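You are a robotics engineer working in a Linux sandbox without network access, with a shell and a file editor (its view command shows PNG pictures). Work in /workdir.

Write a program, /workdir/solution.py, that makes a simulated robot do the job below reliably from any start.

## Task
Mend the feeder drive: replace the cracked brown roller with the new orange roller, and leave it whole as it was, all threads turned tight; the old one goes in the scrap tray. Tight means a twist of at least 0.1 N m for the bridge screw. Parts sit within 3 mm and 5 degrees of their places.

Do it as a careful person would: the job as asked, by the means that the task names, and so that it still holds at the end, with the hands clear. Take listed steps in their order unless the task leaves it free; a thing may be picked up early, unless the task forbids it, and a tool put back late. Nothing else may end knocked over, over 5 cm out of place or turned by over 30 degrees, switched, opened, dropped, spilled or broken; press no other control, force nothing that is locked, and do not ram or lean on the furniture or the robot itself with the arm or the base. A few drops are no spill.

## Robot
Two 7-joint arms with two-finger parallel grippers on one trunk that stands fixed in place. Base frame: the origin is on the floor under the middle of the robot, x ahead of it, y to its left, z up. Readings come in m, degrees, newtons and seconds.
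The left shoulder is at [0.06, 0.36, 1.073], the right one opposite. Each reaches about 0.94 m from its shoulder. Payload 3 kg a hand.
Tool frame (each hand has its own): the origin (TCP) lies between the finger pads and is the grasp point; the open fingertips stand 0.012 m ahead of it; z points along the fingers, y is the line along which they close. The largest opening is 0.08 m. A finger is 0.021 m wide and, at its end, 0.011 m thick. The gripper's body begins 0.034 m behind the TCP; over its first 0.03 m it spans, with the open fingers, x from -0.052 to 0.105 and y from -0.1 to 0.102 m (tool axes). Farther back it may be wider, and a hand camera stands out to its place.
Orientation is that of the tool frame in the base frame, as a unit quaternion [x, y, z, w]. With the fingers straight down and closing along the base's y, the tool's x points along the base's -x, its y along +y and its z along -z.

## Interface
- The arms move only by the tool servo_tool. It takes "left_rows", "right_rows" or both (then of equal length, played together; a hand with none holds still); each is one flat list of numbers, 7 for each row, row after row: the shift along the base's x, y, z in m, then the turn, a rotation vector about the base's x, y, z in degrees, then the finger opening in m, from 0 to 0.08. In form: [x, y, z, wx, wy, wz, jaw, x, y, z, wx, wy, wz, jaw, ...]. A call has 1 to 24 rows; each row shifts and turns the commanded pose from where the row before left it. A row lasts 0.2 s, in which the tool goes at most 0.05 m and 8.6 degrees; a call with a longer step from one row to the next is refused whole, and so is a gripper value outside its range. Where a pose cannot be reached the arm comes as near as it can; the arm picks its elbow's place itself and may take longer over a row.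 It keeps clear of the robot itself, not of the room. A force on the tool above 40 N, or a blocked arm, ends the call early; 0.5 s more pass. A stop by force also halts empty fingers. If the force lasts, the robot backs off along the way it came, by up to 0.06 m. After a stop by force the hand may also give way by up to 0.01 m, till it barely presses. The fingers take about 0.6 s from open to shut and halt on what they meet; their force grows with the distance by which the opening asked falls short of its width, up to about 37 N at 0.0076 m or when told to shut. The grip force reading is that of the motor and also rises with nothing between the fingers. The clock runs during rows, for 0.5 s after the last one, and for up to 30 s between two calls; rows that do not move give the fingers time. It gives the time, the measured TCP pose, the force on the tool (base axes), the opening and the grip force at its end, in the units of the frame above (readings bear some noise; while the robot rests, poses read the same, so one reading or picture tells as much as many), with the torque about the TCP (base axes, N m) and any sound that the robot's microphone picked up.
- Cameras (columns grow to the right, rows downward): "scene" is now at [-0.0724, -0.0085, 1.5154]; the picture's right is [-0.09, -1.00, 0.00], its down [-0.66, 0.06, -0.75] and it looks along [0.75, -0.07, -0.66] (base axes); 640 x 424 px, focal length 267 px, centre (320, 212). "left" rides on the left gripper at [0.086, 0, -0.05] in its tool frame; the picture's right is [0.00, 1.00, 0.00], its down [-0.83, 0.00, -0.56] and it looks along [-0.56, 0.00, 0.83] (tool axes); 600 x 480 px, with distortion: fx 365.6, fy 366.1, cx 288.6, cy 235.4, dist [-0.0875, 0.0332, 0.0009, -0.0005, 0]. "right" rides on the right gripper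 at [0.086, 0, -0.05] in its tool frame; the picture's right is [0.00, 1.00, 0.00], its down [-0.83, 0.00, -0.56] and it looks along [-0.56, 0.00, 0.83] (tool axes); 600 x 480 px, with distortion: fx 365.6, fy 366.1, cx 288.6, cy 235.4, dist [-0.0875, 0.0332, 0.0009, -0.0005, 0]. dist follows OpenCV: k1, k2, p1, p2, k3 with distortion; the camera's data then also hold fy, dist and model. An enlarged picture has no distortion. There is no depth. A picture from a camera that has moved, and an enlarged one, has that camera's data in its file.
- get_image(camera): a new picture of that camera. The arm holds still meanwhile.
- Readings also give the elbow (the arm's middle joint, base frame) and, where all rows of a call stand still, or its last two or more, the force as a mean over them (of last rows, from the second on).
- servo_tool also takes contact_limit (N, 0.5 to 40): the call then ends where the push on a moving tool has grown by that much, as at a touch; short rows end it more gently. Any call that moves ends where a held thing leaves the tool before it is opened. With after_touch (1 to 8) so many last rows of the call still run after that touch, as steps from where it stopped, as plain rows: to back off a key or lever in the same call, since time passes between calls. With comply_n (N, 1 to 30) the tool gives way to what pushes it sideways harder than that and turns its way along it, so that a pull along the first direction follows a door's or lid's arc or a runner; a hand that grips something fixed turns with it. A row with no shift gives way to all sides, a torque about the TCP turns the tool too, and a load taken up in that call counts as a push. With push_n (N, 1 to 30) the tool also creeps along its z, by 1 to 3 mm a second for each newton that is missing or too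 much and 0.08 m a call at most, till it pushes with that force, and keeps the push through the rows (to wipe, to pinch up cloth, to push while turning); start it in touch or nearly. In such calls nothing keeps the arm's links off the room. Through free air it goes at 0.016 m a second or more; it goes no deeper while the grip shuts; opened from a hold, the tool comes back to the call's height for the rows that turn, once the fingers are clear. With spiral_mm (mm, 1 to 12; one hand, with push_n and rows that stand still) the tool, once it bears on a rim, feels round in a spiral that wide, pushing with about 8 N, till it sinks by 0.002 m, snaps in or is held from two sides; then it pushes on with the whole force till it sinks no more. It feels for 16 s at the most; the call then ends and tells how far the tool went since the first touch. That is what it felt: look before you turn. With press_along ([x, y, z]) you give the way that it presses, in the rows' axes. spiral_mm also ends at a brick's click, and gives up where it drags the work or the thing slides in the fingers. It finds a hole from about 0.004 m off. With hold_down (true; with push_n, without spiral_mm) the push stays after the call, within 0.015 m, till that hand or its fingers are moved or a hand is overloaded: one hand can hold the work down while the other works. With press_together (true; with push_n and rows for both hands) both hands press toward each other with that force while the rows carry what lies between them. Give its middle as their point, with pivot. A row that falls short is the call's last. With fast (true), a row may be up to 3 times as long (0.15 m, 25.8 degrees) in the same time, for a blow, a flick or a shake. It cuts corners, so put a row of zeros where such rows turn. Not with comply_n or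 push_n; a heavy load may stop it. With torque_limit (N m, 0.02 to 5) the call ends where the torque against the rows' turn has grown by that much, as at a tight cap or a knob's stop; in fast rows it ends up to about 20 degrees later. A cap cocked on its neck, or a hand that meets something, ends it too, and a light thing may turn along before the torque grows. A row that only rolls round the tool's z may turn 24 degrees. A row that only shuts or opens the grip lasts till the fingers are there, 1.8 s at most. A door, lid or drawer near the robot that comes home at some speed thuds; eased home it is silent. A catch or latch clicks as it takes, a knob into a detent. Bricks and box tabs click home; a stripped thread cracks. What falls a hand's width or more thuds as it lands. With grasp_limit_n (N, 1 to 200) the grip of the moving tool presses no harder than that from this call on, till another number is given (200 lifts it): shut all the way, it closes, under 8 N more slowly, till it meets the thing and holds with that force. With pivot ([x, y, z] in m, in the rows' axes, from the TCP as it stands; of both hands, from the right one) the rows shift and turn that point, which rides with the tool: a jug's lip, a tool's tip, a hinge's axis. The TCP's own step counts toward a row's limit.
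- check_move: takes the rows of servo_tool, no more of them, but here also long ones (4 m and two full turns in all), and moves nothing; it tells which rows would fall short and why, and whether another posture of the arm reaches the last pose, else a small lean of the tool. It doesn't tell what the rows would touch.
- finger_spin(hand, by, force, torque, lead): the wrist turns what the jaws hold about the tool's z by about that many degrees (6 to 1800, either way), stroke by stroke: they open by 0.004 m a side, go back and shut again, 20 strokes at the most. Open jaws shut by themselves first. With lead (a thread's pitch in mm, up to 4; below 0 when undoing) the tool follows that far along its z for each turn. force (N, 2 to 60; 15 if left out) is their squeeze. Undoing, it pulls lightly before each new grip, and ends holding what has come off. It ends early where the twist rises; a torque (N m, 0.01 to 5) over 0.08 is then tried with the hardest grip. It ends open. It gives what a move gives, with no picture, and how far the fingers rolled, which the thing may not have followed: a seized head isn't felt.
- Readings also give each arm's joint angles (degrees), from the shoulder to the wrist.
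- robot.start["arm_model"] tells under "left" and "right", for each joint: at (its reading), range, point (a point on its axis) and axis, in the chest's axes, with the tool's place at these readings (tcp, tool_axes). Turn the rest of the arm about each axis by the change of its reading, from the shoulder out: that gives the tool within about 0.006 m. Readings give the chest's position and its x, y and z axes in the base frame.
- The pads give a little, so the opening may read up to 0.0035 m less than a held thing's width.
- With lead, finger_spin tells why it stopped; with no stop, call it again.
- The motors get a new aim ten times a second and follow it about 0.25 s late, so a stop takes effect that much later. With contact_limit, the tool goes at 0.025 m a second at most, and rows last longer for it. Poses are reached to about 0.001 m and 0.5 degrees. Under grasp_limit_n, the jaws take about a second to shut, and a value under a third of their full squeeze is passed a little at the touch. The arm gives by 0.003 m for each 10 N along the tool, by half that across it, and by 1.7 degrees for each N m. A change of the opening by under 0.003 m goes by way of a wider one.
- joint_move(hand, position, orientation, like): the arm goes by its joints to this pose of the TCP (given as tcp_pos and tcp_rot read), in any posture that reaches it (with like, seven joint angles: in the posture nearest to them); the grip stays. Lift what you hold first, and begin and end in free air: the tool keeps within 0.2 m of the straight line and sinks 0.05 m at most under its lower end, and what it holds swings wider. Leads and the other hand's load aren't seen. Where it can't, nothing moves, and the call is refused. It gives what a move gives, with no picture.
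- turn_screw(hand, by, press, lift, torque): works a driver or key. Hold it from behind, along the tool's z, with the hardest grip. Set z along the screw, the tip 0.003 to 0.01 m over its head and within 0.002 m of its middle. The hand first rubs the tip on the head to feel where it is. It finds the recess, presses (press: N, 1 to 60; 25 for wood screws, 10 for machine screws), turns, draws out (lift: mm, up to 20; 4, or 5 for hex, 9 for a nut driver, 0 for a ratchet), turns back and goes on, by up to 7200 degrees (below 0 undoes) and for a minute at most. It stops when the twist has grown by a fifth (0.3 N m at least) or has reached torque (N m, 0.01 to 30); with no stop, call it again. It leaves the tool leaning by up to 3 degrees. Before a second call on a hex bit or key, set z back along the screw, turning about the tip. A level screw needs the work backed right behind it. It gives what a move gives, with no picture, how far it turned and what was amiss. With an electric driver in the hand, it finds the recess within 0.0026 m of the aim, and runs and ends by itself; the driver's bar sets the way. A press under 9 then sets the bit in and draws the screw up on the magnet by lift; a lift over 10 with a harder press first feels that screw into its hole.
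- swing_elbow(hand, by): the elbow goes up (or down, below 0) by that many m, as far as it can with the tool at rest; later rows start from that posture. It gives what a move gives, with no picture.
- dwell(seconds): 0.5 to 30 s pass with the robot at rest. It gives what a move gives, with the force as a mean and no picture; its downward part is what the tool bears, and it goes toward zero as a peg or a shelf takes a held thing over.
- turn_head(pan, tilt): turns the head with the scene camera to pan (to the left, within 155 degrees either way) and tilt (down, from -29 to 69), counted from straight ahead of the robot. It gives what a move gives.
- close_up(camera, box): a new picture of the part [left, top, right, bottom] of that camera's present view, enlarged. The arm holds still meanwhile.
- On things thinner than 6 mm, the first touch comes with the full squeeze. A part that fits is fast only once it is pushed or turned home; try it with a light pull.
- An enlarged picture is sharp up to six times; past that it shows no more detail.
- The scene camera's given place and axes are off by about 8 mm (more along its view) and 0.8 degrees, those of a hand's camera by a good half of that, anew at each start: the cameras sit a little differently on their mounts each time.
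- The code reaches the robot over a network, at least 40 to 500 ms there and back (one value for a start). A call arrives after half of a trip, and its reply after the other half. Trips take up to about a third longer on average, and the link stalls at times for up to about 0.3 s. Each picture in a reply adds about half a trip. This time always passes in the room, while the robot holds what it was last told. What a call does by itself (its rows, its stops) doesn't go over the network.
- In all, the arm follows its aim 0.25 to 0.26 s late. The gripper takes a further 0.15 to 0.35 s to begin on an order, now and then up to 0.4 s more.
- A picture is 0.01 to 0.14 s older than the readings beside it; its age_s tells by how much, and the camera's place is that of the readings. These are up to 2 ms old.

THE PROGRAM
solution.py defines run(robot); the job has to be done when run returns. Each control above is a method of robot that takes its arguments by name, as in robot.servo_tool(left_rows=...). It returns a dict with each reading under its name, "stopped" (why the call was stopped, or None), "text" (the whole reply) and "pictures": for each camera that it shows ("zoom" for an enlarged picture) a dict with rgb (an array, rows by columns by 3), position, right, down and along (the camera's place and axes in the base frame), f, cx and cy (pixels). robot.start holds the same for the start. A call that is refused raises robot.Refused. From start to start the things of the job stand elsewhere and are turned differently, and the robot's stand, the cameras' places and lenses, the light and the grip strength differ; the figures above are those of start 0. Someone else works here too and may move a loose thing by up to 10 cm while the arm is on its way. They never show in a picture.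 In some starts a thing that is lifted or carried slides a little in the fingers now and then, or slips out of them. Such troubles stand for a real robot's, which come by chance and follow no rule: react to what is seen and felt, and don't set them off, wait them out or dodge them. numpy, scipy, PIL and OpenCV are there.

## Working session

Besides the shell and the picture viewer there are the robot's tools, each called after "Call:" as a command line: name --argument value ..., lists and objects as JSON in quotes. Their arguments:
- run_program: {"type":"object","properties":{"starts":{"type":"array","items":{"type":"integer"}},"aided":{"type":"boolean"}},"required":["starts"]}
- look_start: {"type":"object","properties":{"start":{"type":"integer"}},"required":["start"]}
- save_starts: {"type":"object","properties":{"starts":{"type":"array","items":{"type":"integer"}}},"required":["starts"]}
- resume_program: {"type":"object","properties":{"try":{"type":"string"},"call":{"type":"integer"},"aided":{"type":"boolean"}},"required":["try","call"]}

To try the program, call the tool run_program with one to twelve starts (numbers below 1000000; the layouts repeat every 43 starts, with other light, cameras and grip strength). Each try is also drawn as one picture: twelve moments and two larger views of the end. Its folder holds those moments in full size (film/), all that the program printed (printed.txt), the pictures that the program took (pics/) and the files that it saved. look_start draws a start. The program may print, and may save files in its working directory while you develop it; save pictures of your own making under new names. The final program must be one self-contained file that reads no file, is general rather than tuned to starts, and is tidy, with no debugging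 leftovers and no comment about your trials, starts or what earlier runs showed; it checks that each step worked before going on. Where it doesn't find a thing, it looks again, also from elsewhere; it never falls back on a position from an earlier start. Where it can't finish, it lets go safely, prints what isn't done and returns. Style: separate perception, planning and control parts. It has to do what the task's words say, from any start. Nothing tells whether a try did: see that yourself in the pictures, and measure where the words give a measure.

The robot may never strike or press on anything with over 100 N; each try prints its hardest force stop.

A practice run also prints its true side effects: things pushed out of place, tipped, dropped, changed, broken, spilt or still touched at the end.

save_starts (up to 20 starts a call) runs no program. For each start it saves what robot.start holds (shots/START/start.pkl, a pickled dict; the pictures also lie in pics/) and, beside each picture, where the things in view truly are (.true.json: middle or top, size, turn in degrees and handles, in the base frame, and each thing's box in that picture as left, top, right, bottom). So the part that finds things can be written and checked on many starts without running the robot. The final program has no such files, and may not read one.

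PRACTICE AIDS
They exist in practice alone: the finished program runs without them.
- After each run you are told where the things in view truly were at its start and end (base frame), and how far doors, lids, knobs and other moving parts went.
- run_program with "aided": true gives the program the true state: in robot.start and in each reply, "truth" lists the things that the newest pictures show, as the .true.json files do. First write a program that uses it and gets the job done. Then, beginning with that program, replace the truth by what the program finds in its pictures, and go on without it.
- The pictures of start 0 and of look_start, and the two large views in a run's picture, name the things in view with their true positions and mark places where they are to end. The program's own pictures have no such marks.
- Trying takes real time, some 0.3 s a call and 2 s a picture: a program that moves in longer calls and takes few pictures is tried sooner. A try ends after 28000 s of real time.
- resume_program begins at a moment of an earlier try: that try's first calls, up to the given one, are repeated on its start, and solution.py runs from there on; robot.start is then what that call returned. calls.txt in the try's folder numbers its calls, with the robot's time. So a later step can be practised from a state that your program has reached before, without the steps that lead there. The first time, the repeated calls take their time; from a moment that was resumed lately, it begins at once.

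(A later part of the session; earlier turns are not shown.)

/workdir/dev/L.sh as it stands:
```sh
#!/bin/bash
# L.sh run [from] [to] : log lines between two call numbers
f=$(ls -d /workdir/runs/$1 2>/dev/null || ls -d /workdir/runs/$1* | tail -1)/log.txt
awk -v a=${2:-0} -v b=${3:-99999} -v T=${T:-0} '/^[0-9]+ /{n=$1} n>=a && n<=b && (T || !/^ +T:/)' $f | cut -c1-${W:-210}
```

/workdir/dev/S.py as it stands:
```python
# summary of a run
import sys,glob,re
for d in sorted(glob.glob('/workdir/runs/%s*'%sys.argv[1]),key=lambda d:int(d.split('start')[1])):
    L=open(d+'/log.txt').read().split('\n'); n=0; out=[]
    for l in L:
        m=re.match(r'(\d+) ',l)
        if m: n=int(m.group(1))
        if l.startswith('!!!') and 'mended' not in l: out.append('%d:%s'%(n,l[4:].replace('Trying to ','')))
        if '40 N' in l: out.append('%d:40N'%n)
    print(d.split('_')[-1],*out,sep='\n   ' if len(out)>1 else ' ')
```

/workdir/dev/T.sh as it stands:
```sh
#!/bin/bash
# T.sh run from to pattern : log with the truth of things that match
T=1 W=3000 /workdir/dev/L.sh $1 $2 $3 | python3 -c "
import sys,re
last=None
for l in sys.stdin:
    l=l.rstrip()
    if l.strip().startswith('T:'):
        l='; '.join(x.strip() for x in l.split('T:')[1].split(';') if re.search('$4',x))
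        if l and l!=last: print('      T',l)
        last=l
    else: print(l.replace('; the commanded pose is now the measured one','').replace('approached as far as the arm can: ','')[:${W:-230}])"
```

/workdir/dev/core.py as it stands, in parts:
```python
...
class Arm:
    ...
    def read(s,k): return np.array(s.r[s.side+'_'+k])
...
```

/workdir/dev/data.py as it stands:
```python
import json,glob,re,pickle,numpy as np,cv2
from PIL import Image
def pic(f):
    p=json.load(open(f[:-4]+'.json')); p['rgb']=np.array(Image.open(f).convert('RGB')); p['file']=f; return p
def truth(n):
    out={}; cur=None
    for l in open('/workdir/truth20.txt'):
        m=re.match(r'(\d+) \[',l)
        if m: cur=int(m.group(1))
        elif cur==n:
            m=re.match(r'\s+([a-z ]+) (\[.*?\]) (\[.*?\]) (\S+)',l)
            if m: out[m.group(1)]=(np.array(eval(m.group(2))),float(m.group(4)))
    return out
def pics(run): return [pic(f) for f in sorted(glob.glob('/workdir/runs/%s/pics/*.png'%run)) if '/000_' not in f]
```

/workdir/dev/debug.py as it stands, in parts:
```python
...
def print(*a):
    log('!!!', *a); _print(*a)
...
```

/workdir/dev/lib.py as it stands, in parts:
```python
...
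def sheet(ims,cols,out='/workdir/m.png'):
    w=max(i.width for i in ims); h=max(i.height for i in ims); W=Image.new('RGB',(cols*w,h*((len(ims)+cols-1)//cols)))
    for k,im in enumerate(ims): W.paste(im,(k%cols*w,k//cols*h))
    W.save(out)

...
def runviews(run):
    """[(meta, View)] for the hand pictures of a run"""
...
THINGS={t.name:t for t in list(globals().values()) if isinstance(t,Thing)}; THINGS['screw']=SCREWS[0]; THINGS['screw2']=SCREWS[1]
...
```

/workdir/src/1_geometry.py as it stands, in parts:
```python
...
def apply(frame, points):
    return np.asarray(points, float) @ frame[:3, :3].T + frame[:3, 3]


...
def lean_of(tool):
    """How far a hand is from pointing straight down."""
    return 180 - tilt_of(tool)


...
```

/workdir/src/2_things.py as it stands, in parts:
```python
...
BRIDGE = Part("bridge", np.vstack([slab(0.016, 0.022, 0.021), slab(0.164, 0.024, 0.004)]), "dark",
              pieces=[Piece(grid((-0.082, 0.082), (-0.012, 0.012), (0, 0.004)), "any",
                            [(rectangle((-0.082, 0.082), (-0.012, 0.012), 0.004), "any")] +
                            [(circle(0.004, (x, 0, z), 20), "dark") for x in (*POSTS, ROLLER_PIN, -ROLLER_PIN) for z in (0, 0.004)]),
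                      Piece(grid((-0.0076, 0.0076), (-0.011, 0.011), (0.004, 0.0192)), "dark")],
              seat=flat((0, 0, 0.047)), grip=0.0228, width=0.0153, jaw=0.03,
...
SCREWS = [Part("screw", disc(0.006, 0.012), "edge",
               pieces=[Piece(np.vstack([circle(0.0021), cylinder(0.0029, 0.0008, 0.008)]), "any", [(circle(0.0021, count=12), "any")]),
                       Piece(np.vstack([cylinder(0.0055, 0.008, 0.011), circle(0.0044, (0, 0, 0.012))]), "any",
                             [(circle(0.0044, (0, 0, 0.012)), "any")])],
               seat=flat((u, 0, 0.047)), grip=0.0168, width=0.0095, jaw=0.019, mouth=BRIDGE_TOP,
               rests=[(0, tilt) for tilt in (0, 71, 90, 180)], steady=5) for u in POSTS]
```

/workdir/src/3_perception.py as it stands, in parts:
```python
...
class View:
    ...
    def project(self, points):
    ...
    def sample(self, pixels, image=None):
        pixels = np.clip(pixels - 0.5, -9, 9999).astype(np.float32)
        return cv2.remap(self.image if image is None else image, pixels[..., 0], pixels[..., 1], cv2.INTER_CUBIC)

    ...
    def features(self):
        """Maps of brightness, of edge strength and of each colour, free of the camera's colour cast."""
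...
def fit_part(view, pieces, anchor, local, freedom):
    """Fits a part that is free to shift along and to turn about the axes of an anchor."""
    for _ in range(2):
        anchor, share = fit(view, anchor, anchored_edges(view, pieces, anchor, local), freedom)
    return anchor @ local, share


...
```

```bash
cd /workdir && n=$(python3 dev/S.py 044_start10 | grep -o "[0-9]*:put on the spacer" | cut -d: -f1); W=150 dev/T.sh 044_start10 $((n-10)) $((n+1)) 'spacerb|basef';  n=$(python3 dev/S.py 044_start10 | grep -o "[0-9]*:put on the bridge" | cut -d: -f1 | head -1); W=150 dev/T.sh 044_start10 $((n-4)) $((n+22)) 'bridges'
```

```text
186 r pick_up.find.travel t376 [ 661.5 -274.2  799.9] y15/0.1 F [-0.5, -0.2, 0.7] Mz 0.01 g 0.0418
187 get_image right pick_up.find.measure
      T basef [704, -31, 767] -93.0/0; spacerb [662, -276, 744] -39.0/0
      fit fit_part [ 661.3 -275.7  747. ] y0.0/0.0 q0.70 d [ 1.3 -0.7  0. ]
      fit fit_part [ 661.3 -275.7  747. ] y0.0/0.0 q0.70 d [-0.  0.  0.]
188 r put_on.pick_up.travel t378 [ 660.5 -276.2  778.5] y15/0.1 F [0.2, 0.3, 0.1] Mz -0.02 g 0.0418
189 r put_on.pick_up.feel t380 [ 660.5 -275.7  753.4] y15/0.0 F [0.2, -0.2, 0.4] Mz 0.02 g 0.0418
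190 r put_on.pick_up.grip t383 [ 662.1 -276.   752.9] y15/0.1 F [-0.3, -0.4, 0.8] Mz -0.02 g 0.0186
191 r put_on.pick_up.move t384 [ 660.1 -276.   763.6] y15/0.3 F [-0.5, 0.3, -0.3] Mz 0.03 g 0.0186
192 r put_on.sight_drive.travel t389 [701.2 -53.8 820.4] y-4/0.2 F [-0.6, 0.3, 0.4] Mz -0.03 g 0.0186
193 get_image right put_on.sight_drive
      T basef [704, -31, 767] -93.0/0; spacerb [702, -53, 812] -58.0/0
      fit fit_drive [703.5 -31.7 740.9] y-93.7/0.1 q0.80 d [0.8 0.5 0.2]
      fit fit_part [699.3 -53.4 822.5] y176.4/179.1 q0.88 d [ 2.1  0.  -1.7]
      fit fit_part [699.3 -53.4 822.5] y176.4/179.0 q0.92 d [-0.  0.  0.]
194 r put_on.move t390 [704.6 -54.8 809.6] y-4/1.3 F [-0.5, -0.5, 0.0] Mz -0.02 g 0.0186
195 r put_on.feel t392 [704.9 -53.8 805.6] y-4/1.3 F [0.4, -0.8, 0.8] Mz -0.02 g 0.0185 stopped in row 5 (right hand): touch
196 r put_on t396 [704.4 -53.4 800.4] y-4/0.9 F [0.1, 0.6, 0.6] Mz -0.04 g 0.0175 the right tool went since the first touch: [-0.0018, -0.0002, -0.006
      T basef [704, -31, 767] -93.0/0; spacerb [703, -54, 793] -74.0/18
!!! Trying to put on the spacer: the spacer doesn't go on its pin
197 l recover.withdraw.grip t397 [ 449.8  451.2 1079. ] y0/0.3 F [0.8, 0.7, -0.3] Mz -0.01 g 0.0458
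218 r put_on.pick_up.travel t442 [ 779.6 -155.   788.1] y-34/0.1 F [0.5, -0.4, 0.1] Mz 0.02 g 0.0395
219 r put_on.pick_up.feel t444 [ 781.1 -155.9  763.4] y-34/0.1 F [-0.4, 0.4, -1.0] Mz 0.02 g 0.0395
220 r put_on.pick_up.grip t446 [ 781.  -155.9  763.2] y-34/0.1 F [-1.1, -0.9, 0.0] Mz 0.01 g 0.0153
221 r put_on.pick_up.move t447 [ 779.8 -155.5  774.7] y-34/0.1 F [-0.8, -0.3, -2.1] Mz 0.0 g 0.0153
222 r put_on.sight_drive.travel t450 [742.5 -94.4 820.4] y-19/0.3 F [-0.4, 0.4, 0.3] Mz -0.03 g 0.0001 stopped in row 12 (right hand): the held thing 
!!! Trying to put on the bridge: the bridge slipped out of the fingers
223 l recover.withdraw.grip t451 [ 449.9  451.2 1079. ] y0/0.3 F [-0.1, 0.2, 0.3] Mz 0.01 g 0.0458
224 r recover.withdraw.grip t452 [744.  -95.1 818.7] y-19/0.3 F [-0.2, -0.1, 0.2] Mz -0.04 g 0.0188
225 r recover.withdraw.move t454 [743.1 -94.2 869.1] y-19/0.2 F [-0.9, -0.6, 0.0] Mz 0.01 g 0.0188
226 r pick_up.find.travel t456 [743.8 -93.8 811.5] y-19/0.1 F [0.1, -0.5, -1.4] Mz 0.02 g 0.0401
227 get_image right pick_up.find.measure
      T bridges [787, -130, 752] -108.0/90
      fit fit_part [742.5 -88.8 756.3] y-0.5/0.0 q0.03 d [ 0.   5.6 -0. ]
      fit fit_part [741.8 -85.6 756.3] y-1.4/0.0 q0.05 d [-0.8  3.2 -0. ]
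      search light [748. -50. 740.] y0 q0.71
      locate bridge None
228 r find.leads.travel t489 [662.6 -94.5 939.1] y0/0.4 F [0.4, 0.0, 0.4] Mz -0.03 g 0.0802
229 get_image right pick_up.find.leads
      search light [703.  60. 740.] y0 q1.22
230 r pick_up.find.travel t494 [700.7  57.8 812.7] y90/0.5 F [0.5, -0.6, 0.0] Mz -0.02 g 0.0402
231 get_image right pick_up.find.measure
      fit fit_part [695.7  57.1 756.3] y0.8/0.0 q0.06 d [-6.8 -2.5 -0. ]
      fit fit_part [695.9  57.8 756.3] y0.0/0.0 q0.06 d [ 0.2  0.7 -0. ]
      search light [729.  66. 740.] y0 q1.19
      locate bridge None
      search light [703.  60. 740.] y0 q0.73
232 r pick_up.find.travel t526 [702.9  58.6 813. ] y90/0.0 F [0.8, 0.1, 0.1] Mz 0.0 g 0.0402
233 get_image right pick_up.find.measure
      fit fit_part [695.7  55.9 756.3] y-0.1/0.0 q0.05 d [-6.8 -3.7 -0. ]
      fit fit_part [695.2  48.1 756.3] y2.4/0.0 q0.06 d [-0.4 -7.8  0. ]
      search light [729.  64. 740.] y0 q1.16
      locate bridge None
234 r find.leads.travel t560 [ 743.3 -173.5  940.6] y90/0.5 F [-0.9, -0.2, 0.3] Mz -0.02 g 0.0797
235 get_image right pick_up.find.leads
      search light [723.  66. 740.] y0 q1.50
236 r pick_up.find.travel t564 [722.1  65.3 811.2] y90/8.3 F [0.8, -0.4, 0.1] Mz -0.01 g 0.0402
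237 get_image right pick_up.find.measure
      fit fit_part [727.8  64.1 756.3] y-0.3/0.0 q0.06 d [ 5.3 -1.5 -0. ]
      fit fit_part [728.1  64.2 756.3] y-0.1/0.0 q0.07 d [ 0.3  0.1 -0. ]
      search light [721.  60. 740.] y0 q1.33
      locate bridge None
      search light [ 787. -142.  740.] y0 q1.16
238 r pick_up.find.travel t598 [ 787.8 -142.3  812. ] y90/0.3 F [-1.0, 0.3, -0.5] Mz -0.01 g 0.0402
239 get_image right pick_up.find.measure
      fit fit_part [ 780.  -148.4  756.3] y-1.7/0.0 q0.07 d [-6.5 -6.   0. ]
      fit fit_part [ 779.9 -148.9  756.3] y-2.1/0.0 q0.07 d [-0.1 -0.4 -0. ]
      search light [ 787. -142.  740.] y0 q1.35
      locate bridge (array([ 787.7, -130.5,  751.4]), 'y72/90 q0.51')
240 r pick_up.find.travel t614 [ 792.6 -132.7  808.2] y162/0.3 F [-0.1, 0.4, -0.4] Mz 0.02 g 0.0402
241 get_image right pick_up.find.measure
      fit fit_part [ 793.6 -132.1  750.6] y-0.0/0.4 q0.47 d [ 0.4  0.2 -0.8]
      fit fit_part [ 793.6 -132.1  750.6] y-0.0/0.4 q0.47 d [-0. -0.  0.]
      search light [766. -97. 740.] y0 q1.19
      locate bridge None
242 l leads.overviews.travel t625 [ 449.3  450.4 1080.5] y0/0.1 F [0.2, 0.6, 0.2] Mz -0.02 g 0.0458
243 r leads.overviews.travel t630 [ 468.  -434.2  940.7] y8/0.5 F [0.4, 0.5, -0.6] Mz 0.0 g 0.0402
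244 r leads.overviews.travel t633 [ 451.7 -452.4 1080.7] y-0/0.5 F [-0.2, 0.7, -0.2] Mz -0.01 g 0.0402
```

```bash
cd /workdir && cat > dev/t26.py <<'EOF'
# held parts: prior, fit and truth in the tool frame
exec(open('/workdir/dev/lib.py').read())
TN={'bridge':'steel bridge','spacer':'brass spacer','new roller':'new orange roller','screw':'bridge screw'}
rows={}
for run in sum((sorted(glob.glob('/workdir/runs/%s*'%r)) for r in sys.argv[1:]),[]):
  for m,v in runviews(run.split('/')[-1]):
    if 'put_on.sight' in m['who'] and m['load']:
        part=THINGS[m['load']]; ts=[t for t in m['truth'] or [] if t['name']==TN[m['load']]]
        if not ts: continue
        t=min(ts,key=lambda t:norm(t['centre']-m['aim'][:3,3])); mid=(0,0,part.height/2)
        tr=apply(inv(m['aim']),t['centre']); pr=apply(m['held'],mid)
        out='%s true-prior %s t%d'%(run[14:17]+run[23:],np.round((tr-pr)*1e3,1)[::2],t['tilt'])
        for fr in ((0.008, 1e-5, 0.008, 1e-3, 5, 1e-3),(0.008, 1e-6, 1e-6, 1e-3, 1e-3 if part in SCREWS else 5, 1e-3)):
            if part is BRIDGE: fr=(1e-5, 3e-4, 0.008, 1e-3, 1e-3, 1e-3)
            F,q=fit_part(v,part.pieces[part is BRIDGE:],m['aim'],m['held'],fr); H=inv(m['aim'])@F
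            out+=' | %s t%.0f q%.2f'%(np.round((apply(H,mid)-tr)*1e3,1)[::2],lean_of(H),q)
        rows.setdefault(m['load'],[]).append(out)
for k,r in rows.items(): print(k,*r,sep='\n  ')
EOF
python3 dev/t26.py 039 044; W=150 dev/T.sh 044_start10 343 349 'bridges'; grep -h "40 N" -B4 runs/041_start0/log.txt | grep -v "T:" | cut -c1-130;  grep -h "40 N" -B6 runs/044_start1/log.txt | grep -v "T:" | cut -c1-130; grep "^310\|^309" runs/044_start1/calls.txt | cut -c1-200
```

```text
new roller
  03910 true-prior [-0.7 -0.7] t0 | [0.5 0.8] t0 q0.94 | [0.8 0.7] t0 q0.87
  03911 true-prior [-2.8 -0. ] t0 | [ 3.9 -0.9] t1 q0.98 | [2.7 0. ] t3 q0.67
  03912 true-prior [-1.9  0.7] t0 | [0.9 0.8] t1 q0.96 | [ 2.9 -0.7] t2 q0.49
  03914 true-prior [-3.3  0.3] t0 | [ 0.8 -0.6] t0 q0.88 | [ 0.5 -0.3] t0 q0.95
  03915 true-prior [-2. -1.] t0 | [2.1 0.4] t0 q0.98 | [1.4 1. ] t1 q0.82
  03916 true-prior [ 0.2 -0.8] t0 | [0.4 1.2] t1 q0.99 | [1.  0.8] t0 q0.75
  03917 true-prior [-0.7 -0. ] t0 | [1.6 0.4] t0 q0.80 | [2.2 0. ] t0 q0.75
  03918 true-prior [0.2 0.2] t1 | [ 0.5 -0.1] t0 q0.96 | [ 0.7 -0.2] t0 q0.90
  03919 true-prior [-0.7  0.3] t0 | [0.5 0.2] t0 q0.99 | [ 1.1 -0.3] t1 q0.79
  0398 true-prior [-0.2 -1.8] t0 | [-0.2  2.1] t1 q0.94 | [0.2 1.8] t0 q0.95
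  0440 true-prior [ 0.2 -0.9] t0 | [-0.  -0.3] t0 q0.75 | [-1.4  0.9] t2 q0.65
  0441 true-prior [-0.6 -1.1] t0 | [1. 1.] t0 q0.95 | [0.9 1.1] t1 q0.94
  04410 true-prior [-0.8 -0.3] t0 | [1.6 0.1] t0 q0.98 | [1.3 0.3] t1 q0.95
spacer
  03910 true-prior [-1.1 -1.1] t0 | [1.9 0.7] t1 q0.90 | [1.3 1.1] t2 q0.94
  03911 true-prior [-0.1  0.6] t1 | [ 2.  -0.1] t2 q1.00 | [ 2.7 -0.6] t1 q0.97
  03912 true-prior [-1.  -0.3] t2 | [0.8 0.4] t3 q0.87 | [0.9 0.3] t3 q0.87
  03914 true-prior [-2.   0.3] t0 | [ 2.1 -0.4] t1 q1.00 | [ 2.  -0.3] t2 q1.00
  03915 true-prior [-1.7  0.3] t0 | [ 1.9 -0.2] t2 q0.95 | [ 2.  -0.3] t1 q0.95
  03916 true-prior [ 0.2 -0.5] t1 | [-0.3  0.3] t3 q0.95 | [-0.6  0.5] t3 q0.90
  03917 true-prior [0.6 0.4] t0 | [ 0.2 -0.7] t2 q0.85 | [-0.2 -0.4] t2 q0.80
  03918 true-prior [0.1 0.3] t0 | [ 0.9 -1.1] t2 q0.84 | [-0.3 -0.3] t4 q0.80
  03919 true-prior [0.4 0.6] t0 | [ 1.4 -0.7] t1 q1.00 | [ 1.3 -0.6] t1 q1.00
  0398 true-prior [0.9 0.7] t0 | [ 2.  -0.7] t0 q0.97 | [ 2.  -0.7] t0 q0.98
  0440 true-prior [-0.5 -0.1] t0 | [ 1.2 -0.5] t1 q0.90 | [0.5 0. ] t2 q0.90
  0441 true-prior [-1.4 -0.2] t0 | [ 1.7 -0.1] t1 q0.99 | [1.3 0.1] t1 q0.97
  04410 true-prior [-0.6 -0.2] t0 | [ 2.5 -1.4] t1 q0.92 | [0.1 0.2] t5 q0.75
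  04410 true-prior [-0.2 -0.3] t0 | [1.  0.1] t1 q0.88 | [0.7 0.3] t1 q0.90
bridge
  03911 true-prior [-1.5  1.5] t0 | [ 1.5 -1.4] t0 q0.59 | [ 1.5 -1.4] t0 q0.59
  03912 true-prior [-0.1  0.4] t0 | [ 0.1 -1.8] t0 q0.48 | [ 0.1 -1.8] t0 q0.48
  03914 true-prior [-1.2 -0. ] t0 | [ 1.2 -0.4] t0 q0.71 | [ 1.2 -0.4] t0 q0.71
  03915 true-prior [ 0.9 -1.6] t0 | [-0.9  1.7] t0 q0.41 | [-0.9  1.7] t0 q0.41
  03917 true-prior [0. 1.] t0 | [-0.  -0.9] t0 q0.42 | [-0.  -0.9] t0 q0.42
  03918 true-prior [-1.   1.4] t0 | [ 1.  -1.9] t0 q0.55 | [ 1.  -1.9] t0 q0.55
  03919 true-prior [-1.   0.6] t0 | [ 1.  -0.5] t0 q0.53 | [ 1.  -0.5] t0 q0.53
  0440 true-prior [1.5 0.5] t0 | [-1.5  0.7] t0 q0.55 | [-1.5  0.7] t0 q0.55
  0441 true-prior [ 3.7 -0.6] t0 | [-3.7  0.9] t0 q0.46 | [-3.7  0.9] t0 q0.46
screw
  0440 true-prior [ 1.9 -1.9] t1 | [ 2.4 -1.3] t3 q0.58 | [-2.9  1.9] t0 q0.54
  0440 true-prior [ 1.5 -1.8] t0 | [0.6 0.8] t1 q0.59 | [-1.1  1.8] t0 q0.57
  0440 true-prior [ 0.1 -2.4] t0 | [-2.6  3.2] t7 q0.63 | [-1.2  2.4] t0 q0.44
  0441 true-prior [ 1.4 -0.9] t1 | [-0.1  0.7] t1 q0.91 | [-0.4  0.9] t0 q0.94
  0441 true-prior [-0.5 -0.4] t0 | [ 0.4 -0.4] t2 q0.89 | [-0.8  0.4] t0 q0.76
343 get_image right pick_up.find.measure
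      T bridges [787, -130, 752] -108.0/90
      fit fit_part [ 792.5 -131.7  750.9] y-0.0/0.2 q0.46 d [-0.8  0.6 -0.5]
      fit fit_part [ 792.5 -131.7  750.9] y-0.0/0.2 q0.47 d [-0. -0. -0.]
      search light [764. -97. 740.] y0 q1.16
      locate bridge (array([ 770.4, -113.2,  750.5]), 'y-108/0 q0.35')
344 r pick_up.find.travel t1311 [ 770.3 -114.1  812.5] y163/0.5 F [0.1, 0.1, -0.5] Mz 0.0 g 0.0401
345 get_image right pick_up.find.measure
      fit fit_part [ 776.4 -118.8  756.3] y-0.1/0.0 q0.35 d [ 6.  -5.6  0. ]
      fit fit_part [ 775.7 -121.   756.3] y-0.1/0.0 q0.35 d [-0.7 -2.2  0. ]
      search light [ 760. -111.  740.] y0 q0.95
      locate bridge (array([ 771.2, -125.4,  751.5]), 'y-108/92 q0.59')
346 r pick_up.find.travel t1324 [ 765.5 -122.5  807.7] y162/0.1 F [0.2, 0.1, 0.8] Mz 0.0 g 0.0401
347 get_image right pick_up.find.measure
      fit fit_part [ 765.6 -123.5  751. ] y-0.4/0.5 q0.59 d [-0.1  0.2 -0.3]
      fit fit_part [ 765.7 -123.   750.8] y-0.3/0.4 q0.59 d [ 0.   0.4 -0.2]
348 r put_on.pick_up.travel t1326 [ 766.7 -124.   781.7] y162/0.3 F [0.4, 0.7, 0.2] Mz -0.02 g 0.0401
349 r put_on.pick_up.feel t1328 [ 767.3 -123.2  768.7] y162/0.3 F [-0.9, -0.3, 0.1] Mz 0.03 g 0.0401 stopped in row 6 (right hand): touch
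!!! Trying to put on the bridge: something is in the way of the bridge
77 r undo.straddle.roll t153 [ 693.7 -124.7  822.7] y-50/0.2 F [-0.3, 0.3, -0.6] Mz 0.03 g 0.0184 
78 r undo.straddle.move t154 [ 693.2 -125.1  813.7] y-50/0.1 F [0.3, -0.2, 0.7] Mz -0.01 g 0.0184 
79 r undo.straddle.feel t156 [ 694.8 -123.3  804.9] y-50/0.1 F [-0.4, -0.7, -0.4] Mz 0.02 g 0.0184 stopped in row 9 (right hand): 
80 r undo.straddle.move t157 [ 694.9 -123.4  804.9] y-50/0.1 F [-0.1, -1.0, -0.1] Mz 0.0 g 0.0184 
81 r take_out.undo.grip t158 [ 694.5 -123.7  805.1] y-50/0.1 F [0.1, 0.0, 0.9] Mz -0.04 g 0.0093 stopped in row 1 (right hand): th
306 r run_in.swing_back.grip t650 [757.8 -56.4 803.9] y-61/0.0 F [0.2, -0.5, 2.3] Mz -0.04 g 0.0182 
307 r put_in.run_in.swing_back t653 [758.1 -56.8 804.5] y183/0.0 F [0.3, -0.2, -0.1] Mz 0.0 g 0.0185 
308 r put_in.run_in.grip t655 [758.1 -56.5 804.5] y183/0.0 F [0.0, 1.8, -0.5] Mz -0.01 g 0.0099 
309 r put_in.run_in t658 [757.9 -56.6 804. ] y-61/0.3 F [-0.1, 2.2, 1.0] Mz -0.01 g 0.0099 
310 r run_in.swing_back.grip t659 [759.5 -58.9 803.3] y-61/0.1 F [-0.6, -0.1, -0.3] Mz -0.03 g 0.0188 stopped in row 1 (right hand
309 657.7 s servo_tool
310 658.8 s servo_tool
```

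```bash
cd /workdir && cat > /tmp/t.py <<'EOF'
exec(open('/workdir/dev/lib.py').read())
ims=[]
for m,v in runviews('044_start10'):
    if m['n'] in (227,229,235,239,241,347):
        ims.append(Image.fromarray(v.image.astype(np.uint8)).resize((450,360)))
        L=v.features['light']; P=v.project(np.array([(.7935,-.132,.763),(.82,-.2,.74),(.70,.0,.756)])); print(m['n'],v.sample(P[None],L))
sheet(ims,3)
EOF
python3 /tmp/t.py
```

```text
227 [[-0.9987  0.      0.2596]]
229 [[-0.8144 -0.2685  0.2861]]
235 [[-0.7059 -0.1214 -0.0734]]
239 [[-0.7271 -0.3451  0.    ]]
241 [[-0.9438 -0.2742  0.    ]]
347 [[-1.0867 -0.1653 -0.5728]]
```

View /workdir/m.png

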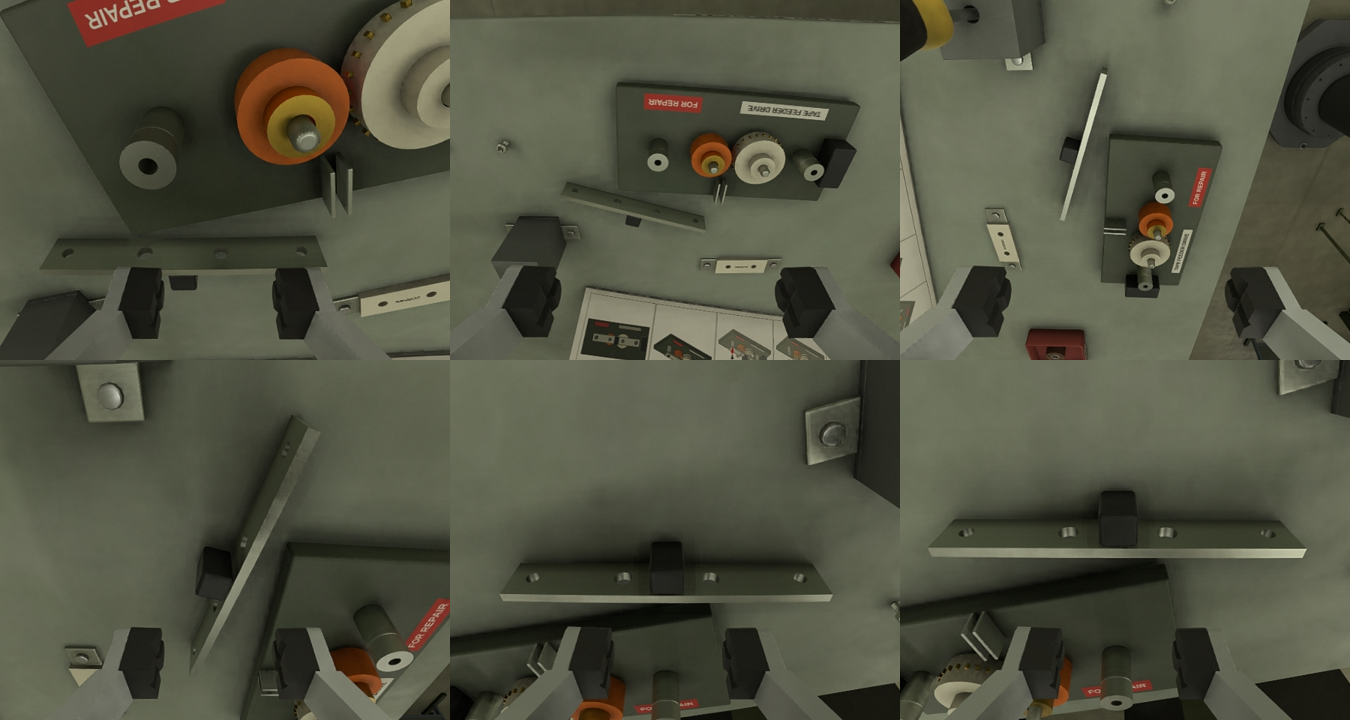

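```bash
cd /workdir; wc -l src/*; cat src/1_geometry.py src/2_things.py
```

```text
  103 src/1_geometry.py
  106 src/2_things.py
  438 src/3_perception.py
  233 src/4_planning.py
  171 src/5_control.py
  505 src/6_job.py
 1556 total
"""Mend the feeder drive: swap its cracked roller for the new one.

The fingers undo and run in the two bridge screws, and the screwdriver tightens them. What comes off the drive
waits on the bench beside it. Lengths are in metres and angles in degrees; a pose is a 4 x 4 matrix.
"""
from dataclasses import dataclass
from functools import cached_property
from itertools import product

import cv2
import numpy as np
from numpy.linalg import inv, norm
from scipy.ndimage import distance_transform_edt, gaussian_filter1d
from scipy.spatial import ConvexHull
from scipy.spatial.transform import Rotation


# ======================================================================================================================
# Geometry
# ======================================================================================================================

def pose(position=(0, 0, 0), rotation=np.eye(3)):
    matrix = np.eye(4)
    matrix[:3, :3], matrix[:3, 3] = rotation, position
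    return matrix


def turn(axis, angle):
    return Rotation.from_euler(axis, angle, degrees=True).as_matrix()


def flat(position, yaw=0):
    return pose(position, turn("z", yaw))


def twist(step):
    return pose(step[:3], Rotation.from_rotvec(step[3:], degrees=True).as_matrix())


def raised(frame, height):
    return pose((0, 0, height)) @ frame


def apply(frame, points):
    return np.asarray(points, float) @ frame[:3, :3].T + frame[:3, 3]


def heading(vector):
    return np.degrees(np.arctan2(vector[1], vector[0]))


def yaw_of(frame):
    return heading(frame[:, 0])


def tilt_of(frame):
    return np.degrees(np.arccos(np.clip(frame[2, 2], -1, 1)))


def pitch_of(tool):
    """How far a hand is tipped about the fingers' closing line."""
    return np.degrees(np.arctan2(tool[2, 0], -tool[2, 2]))


def lean_of(tool):
    """How far a hand is from pointing straight down."""
    return 180 - tilt_of(tool)


def is_flat(frame):
    return abs(frame[2, 2]) > 0.999


def levelled(frame):
    return flat(frame[:3, 3], yaw_of(frame))


def wrap(angle, middle=0, period=360):
    return (angle - middle + period / 2) % period + middle - period / 2


def align(source, target):
    """The smallest rotation that turns one direction into another."""
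    return Rotation.align_vectors([target], [source])[0].as_matrix()


def grid(xs, ys, zs):
    return np.array([(x, y, z) for x in np.ravel(xs) for y in np.ravel(ys) for z in np.ravel(zs)], float)


def rectangle(xs, ys, z):
    return grid(xs, ys, z)[[0, 2, 3, 1]]


def circle(radius, centre=(0, 0, 0), count=32):
    angles = np.linspace(0, 2 * np.pi, count, endpoint=False)
    return radius * np.c_[np.cos(angles), np.sin(angles), np.zeros(count)] + centre


def cylinder(radius, bottom, top):
    return np.vstack([circle(radius, (0, 0, bottom)), circle(radius, (0, 0, top))])


# ======================================================================================================================
# The things: a thing's frame lies in the middle of its underside
# ======================================================================================================================

BENCH = 0.74
AREA = ((0.45, 1.1), (-0.62, 0.52))
BITE = 0.0065  # from the grasp point to where the pads bear


@dataclass(eq=False)
class Thing:
    name: str
    top: np.ndarray  # points that cover it from above
    colour: str = ""


@dataclass
class Piece:
    """A convex piece of a part."""
    corners: np.ndarray
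    colour: str
    marks: list = ()  # polygons that show on its top or, at z = 0, on its underside, each with its colour


@dataclass(eq=False, kw_only=True)
class Part(Thing):
    """A thing that has a seat on the drive."""
    pieces: list  # from the bottom up
    seat: np.ndarray  # its pose on the drive
    grip: float  # height of the grasp point over its underside
    width: float  # the opening while it is held
    jaw: float  # the opening that fits round it on its seat
    rests: list  # the tilts, about its y and x axes, in which it may come to rest
    steady: float  # the tilt from which it surely drops back upright
    mouth: float = 0.055  # height over the bench at which it meets its pin or hole

    @property
    def height(self):
        return self.top[0, 2]

    @property
    def radius(self):
        return self.top[:, 1].max()

    @cached_property
    def corners(self):
        return np.vstack([piece.corners for piece in self.pieces])

    @property
    def waist(self):
        """The point that belongs between the pads, however it lies."""
        return np.array([0, 0, self.grip - BITE])

    def lowest(self, frame):
        return apply(frame, self.corners)[:, 2].min()


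def slab(length, width, height):
    return grid(np.arange(-length / 2, length / 2 + 1e-6, 0.002), np.arange(-width / 2, width / 2 + 1e-6, 0.002), height)


def disc(radius, height):
    points = slab(2 * radius, 2 * radius, height)
    return points[norm(points[:, :2], axis=1) <= radius]


PLATE_TOP, PIN_TOP, BRIDGE_TOP, HEAD_TOP = 0.016, 0.055, 0.051, 0.056
ROLLER_PIN, POSTS = 0.0225, (0.07, -0.07)
STROKE, LEAD = 244, 0.0007  # what the fingers turn a screw by in one grip, and how far that moves it
TWIST = 0.27  # N m that a screw is tightened to
HOLDER_TOP, DRIVER_TOP, DRIVER_GRIP = 0.07, 0.209, 0.183

DRIVE = Thing("feeder drive", np.vstack([
    slab(0.22, 0.11, PLATE_TOP), slab(0.02, 0.044, 0.05) - (0.096, 0, 0), slab(0.012, 0.024, 0.04) + (0, 0.04, 0),
    disc(0.023, 0.04) - (ROLLER_PIN, 0, 0), *(disc(0.009, 0.047) + (u, 0, 0) for u in POSTS),
    *(disc(0.004, PIN_TOP) + (u, 0, 0) for u in (ROLLER_PIN, -ROLLER_PIN))]))
TRAY = Thing("scrap tray", slab(0.13, 0.1, 0.03), "red")
HOLDER = Thing("holder", disc(0.04, HOLDER_TOP))
DRIVER = Thing("screwdriver", np.vstack([HOLDER.top, disc(0.018, DRIVER_TOP)]), "yellow")


def ring(name, colour, radius, height, core, **fields):
    marks = [(circle(core, (0, 0, z), 20), "any") for z in (0, height)]
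    return Part(name, disc(radius, height), colour, rests=[(0, tilt) for tilt in (0, 20, 45, 70, 90)], steady=45,
                pieces=[Piece(cylinder(radius - 0.0002, 0.0003, height - 0.0003), colour, marks)], **fields)


BRIDGE = Part("bridge", np.vstack([slab(0.016, 0.022, 0.021), slab(0.164, 0.024, 0.004)]), "dark",
              pieces=[Piece(grid((-0.082, 0.082), (-0.012, 0.012), (0, 0.004)), "any",
                            [(rectangle((-0.082, 0.082), (-0.012, 0.012), 0.004), "any")] +
                            [(circle(0.004, (x, 0, z), 20), "dark") for x in (*POSTS, ROLLER_PIN, -ROLLER_PIN) for z in (0, 0.004)]),
                      Piece(grid((-0.0076, 0.0076), (-0.011, 0.011), (0.004, 0.0192)), "dark")],
              seat=flat((0, 0, 0.047)), grip=0.0228, width=0.0153, jaw=0.03,
              rests=[(0, 0), (8, 0), (0, 25), (0, 90), (8, 90), (-8, 90)], steady=60)
SPACER = ring("spacer", "yellow", 0.01, 0.009, 0.0043, seat=flat((ROLLER_PIN, 0, 0.037)), grip=0.0135, width=0.0186, jaw=0.032)
OLD_ROLLER, NEW_ROLLER = (
    ring(name, colour, 0.018, 0.018, 0.009, seat=flat((ROLLER_PIN, 0, 0.019), 65), grip=0.017, width=0.035, jaw=0.046)
    for name, colour in (("cracked roller", "brown"), ("new roller", "orange")))
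SCREWS = [Part("screw", disc(0.006, 0.012), "edge",
               pieces=[Piece(np.vstack([circle(0.0021), cylinder(0.0029, 0.0008, 0.008)]), "any", [(circle(0.0021, count=12), "any")]),
                       Piece(np.vstack([cylinder(0.0055, 0.008, 0.011), circle(0.0044, (0, 0, 0.012))]), "any",
                             [(circle(0.0044, (0, 0, 0.012)), "any")])],
               seat=flat((u, 0, 0.047)), grip=0.0168, width=0.0095, jaw=0.019, mouth=BRIDGE_TOP,
               rests=[(0, tilt) for tilt in (0, 71, 90, 180)], steady=5) for u in POSTS]
```

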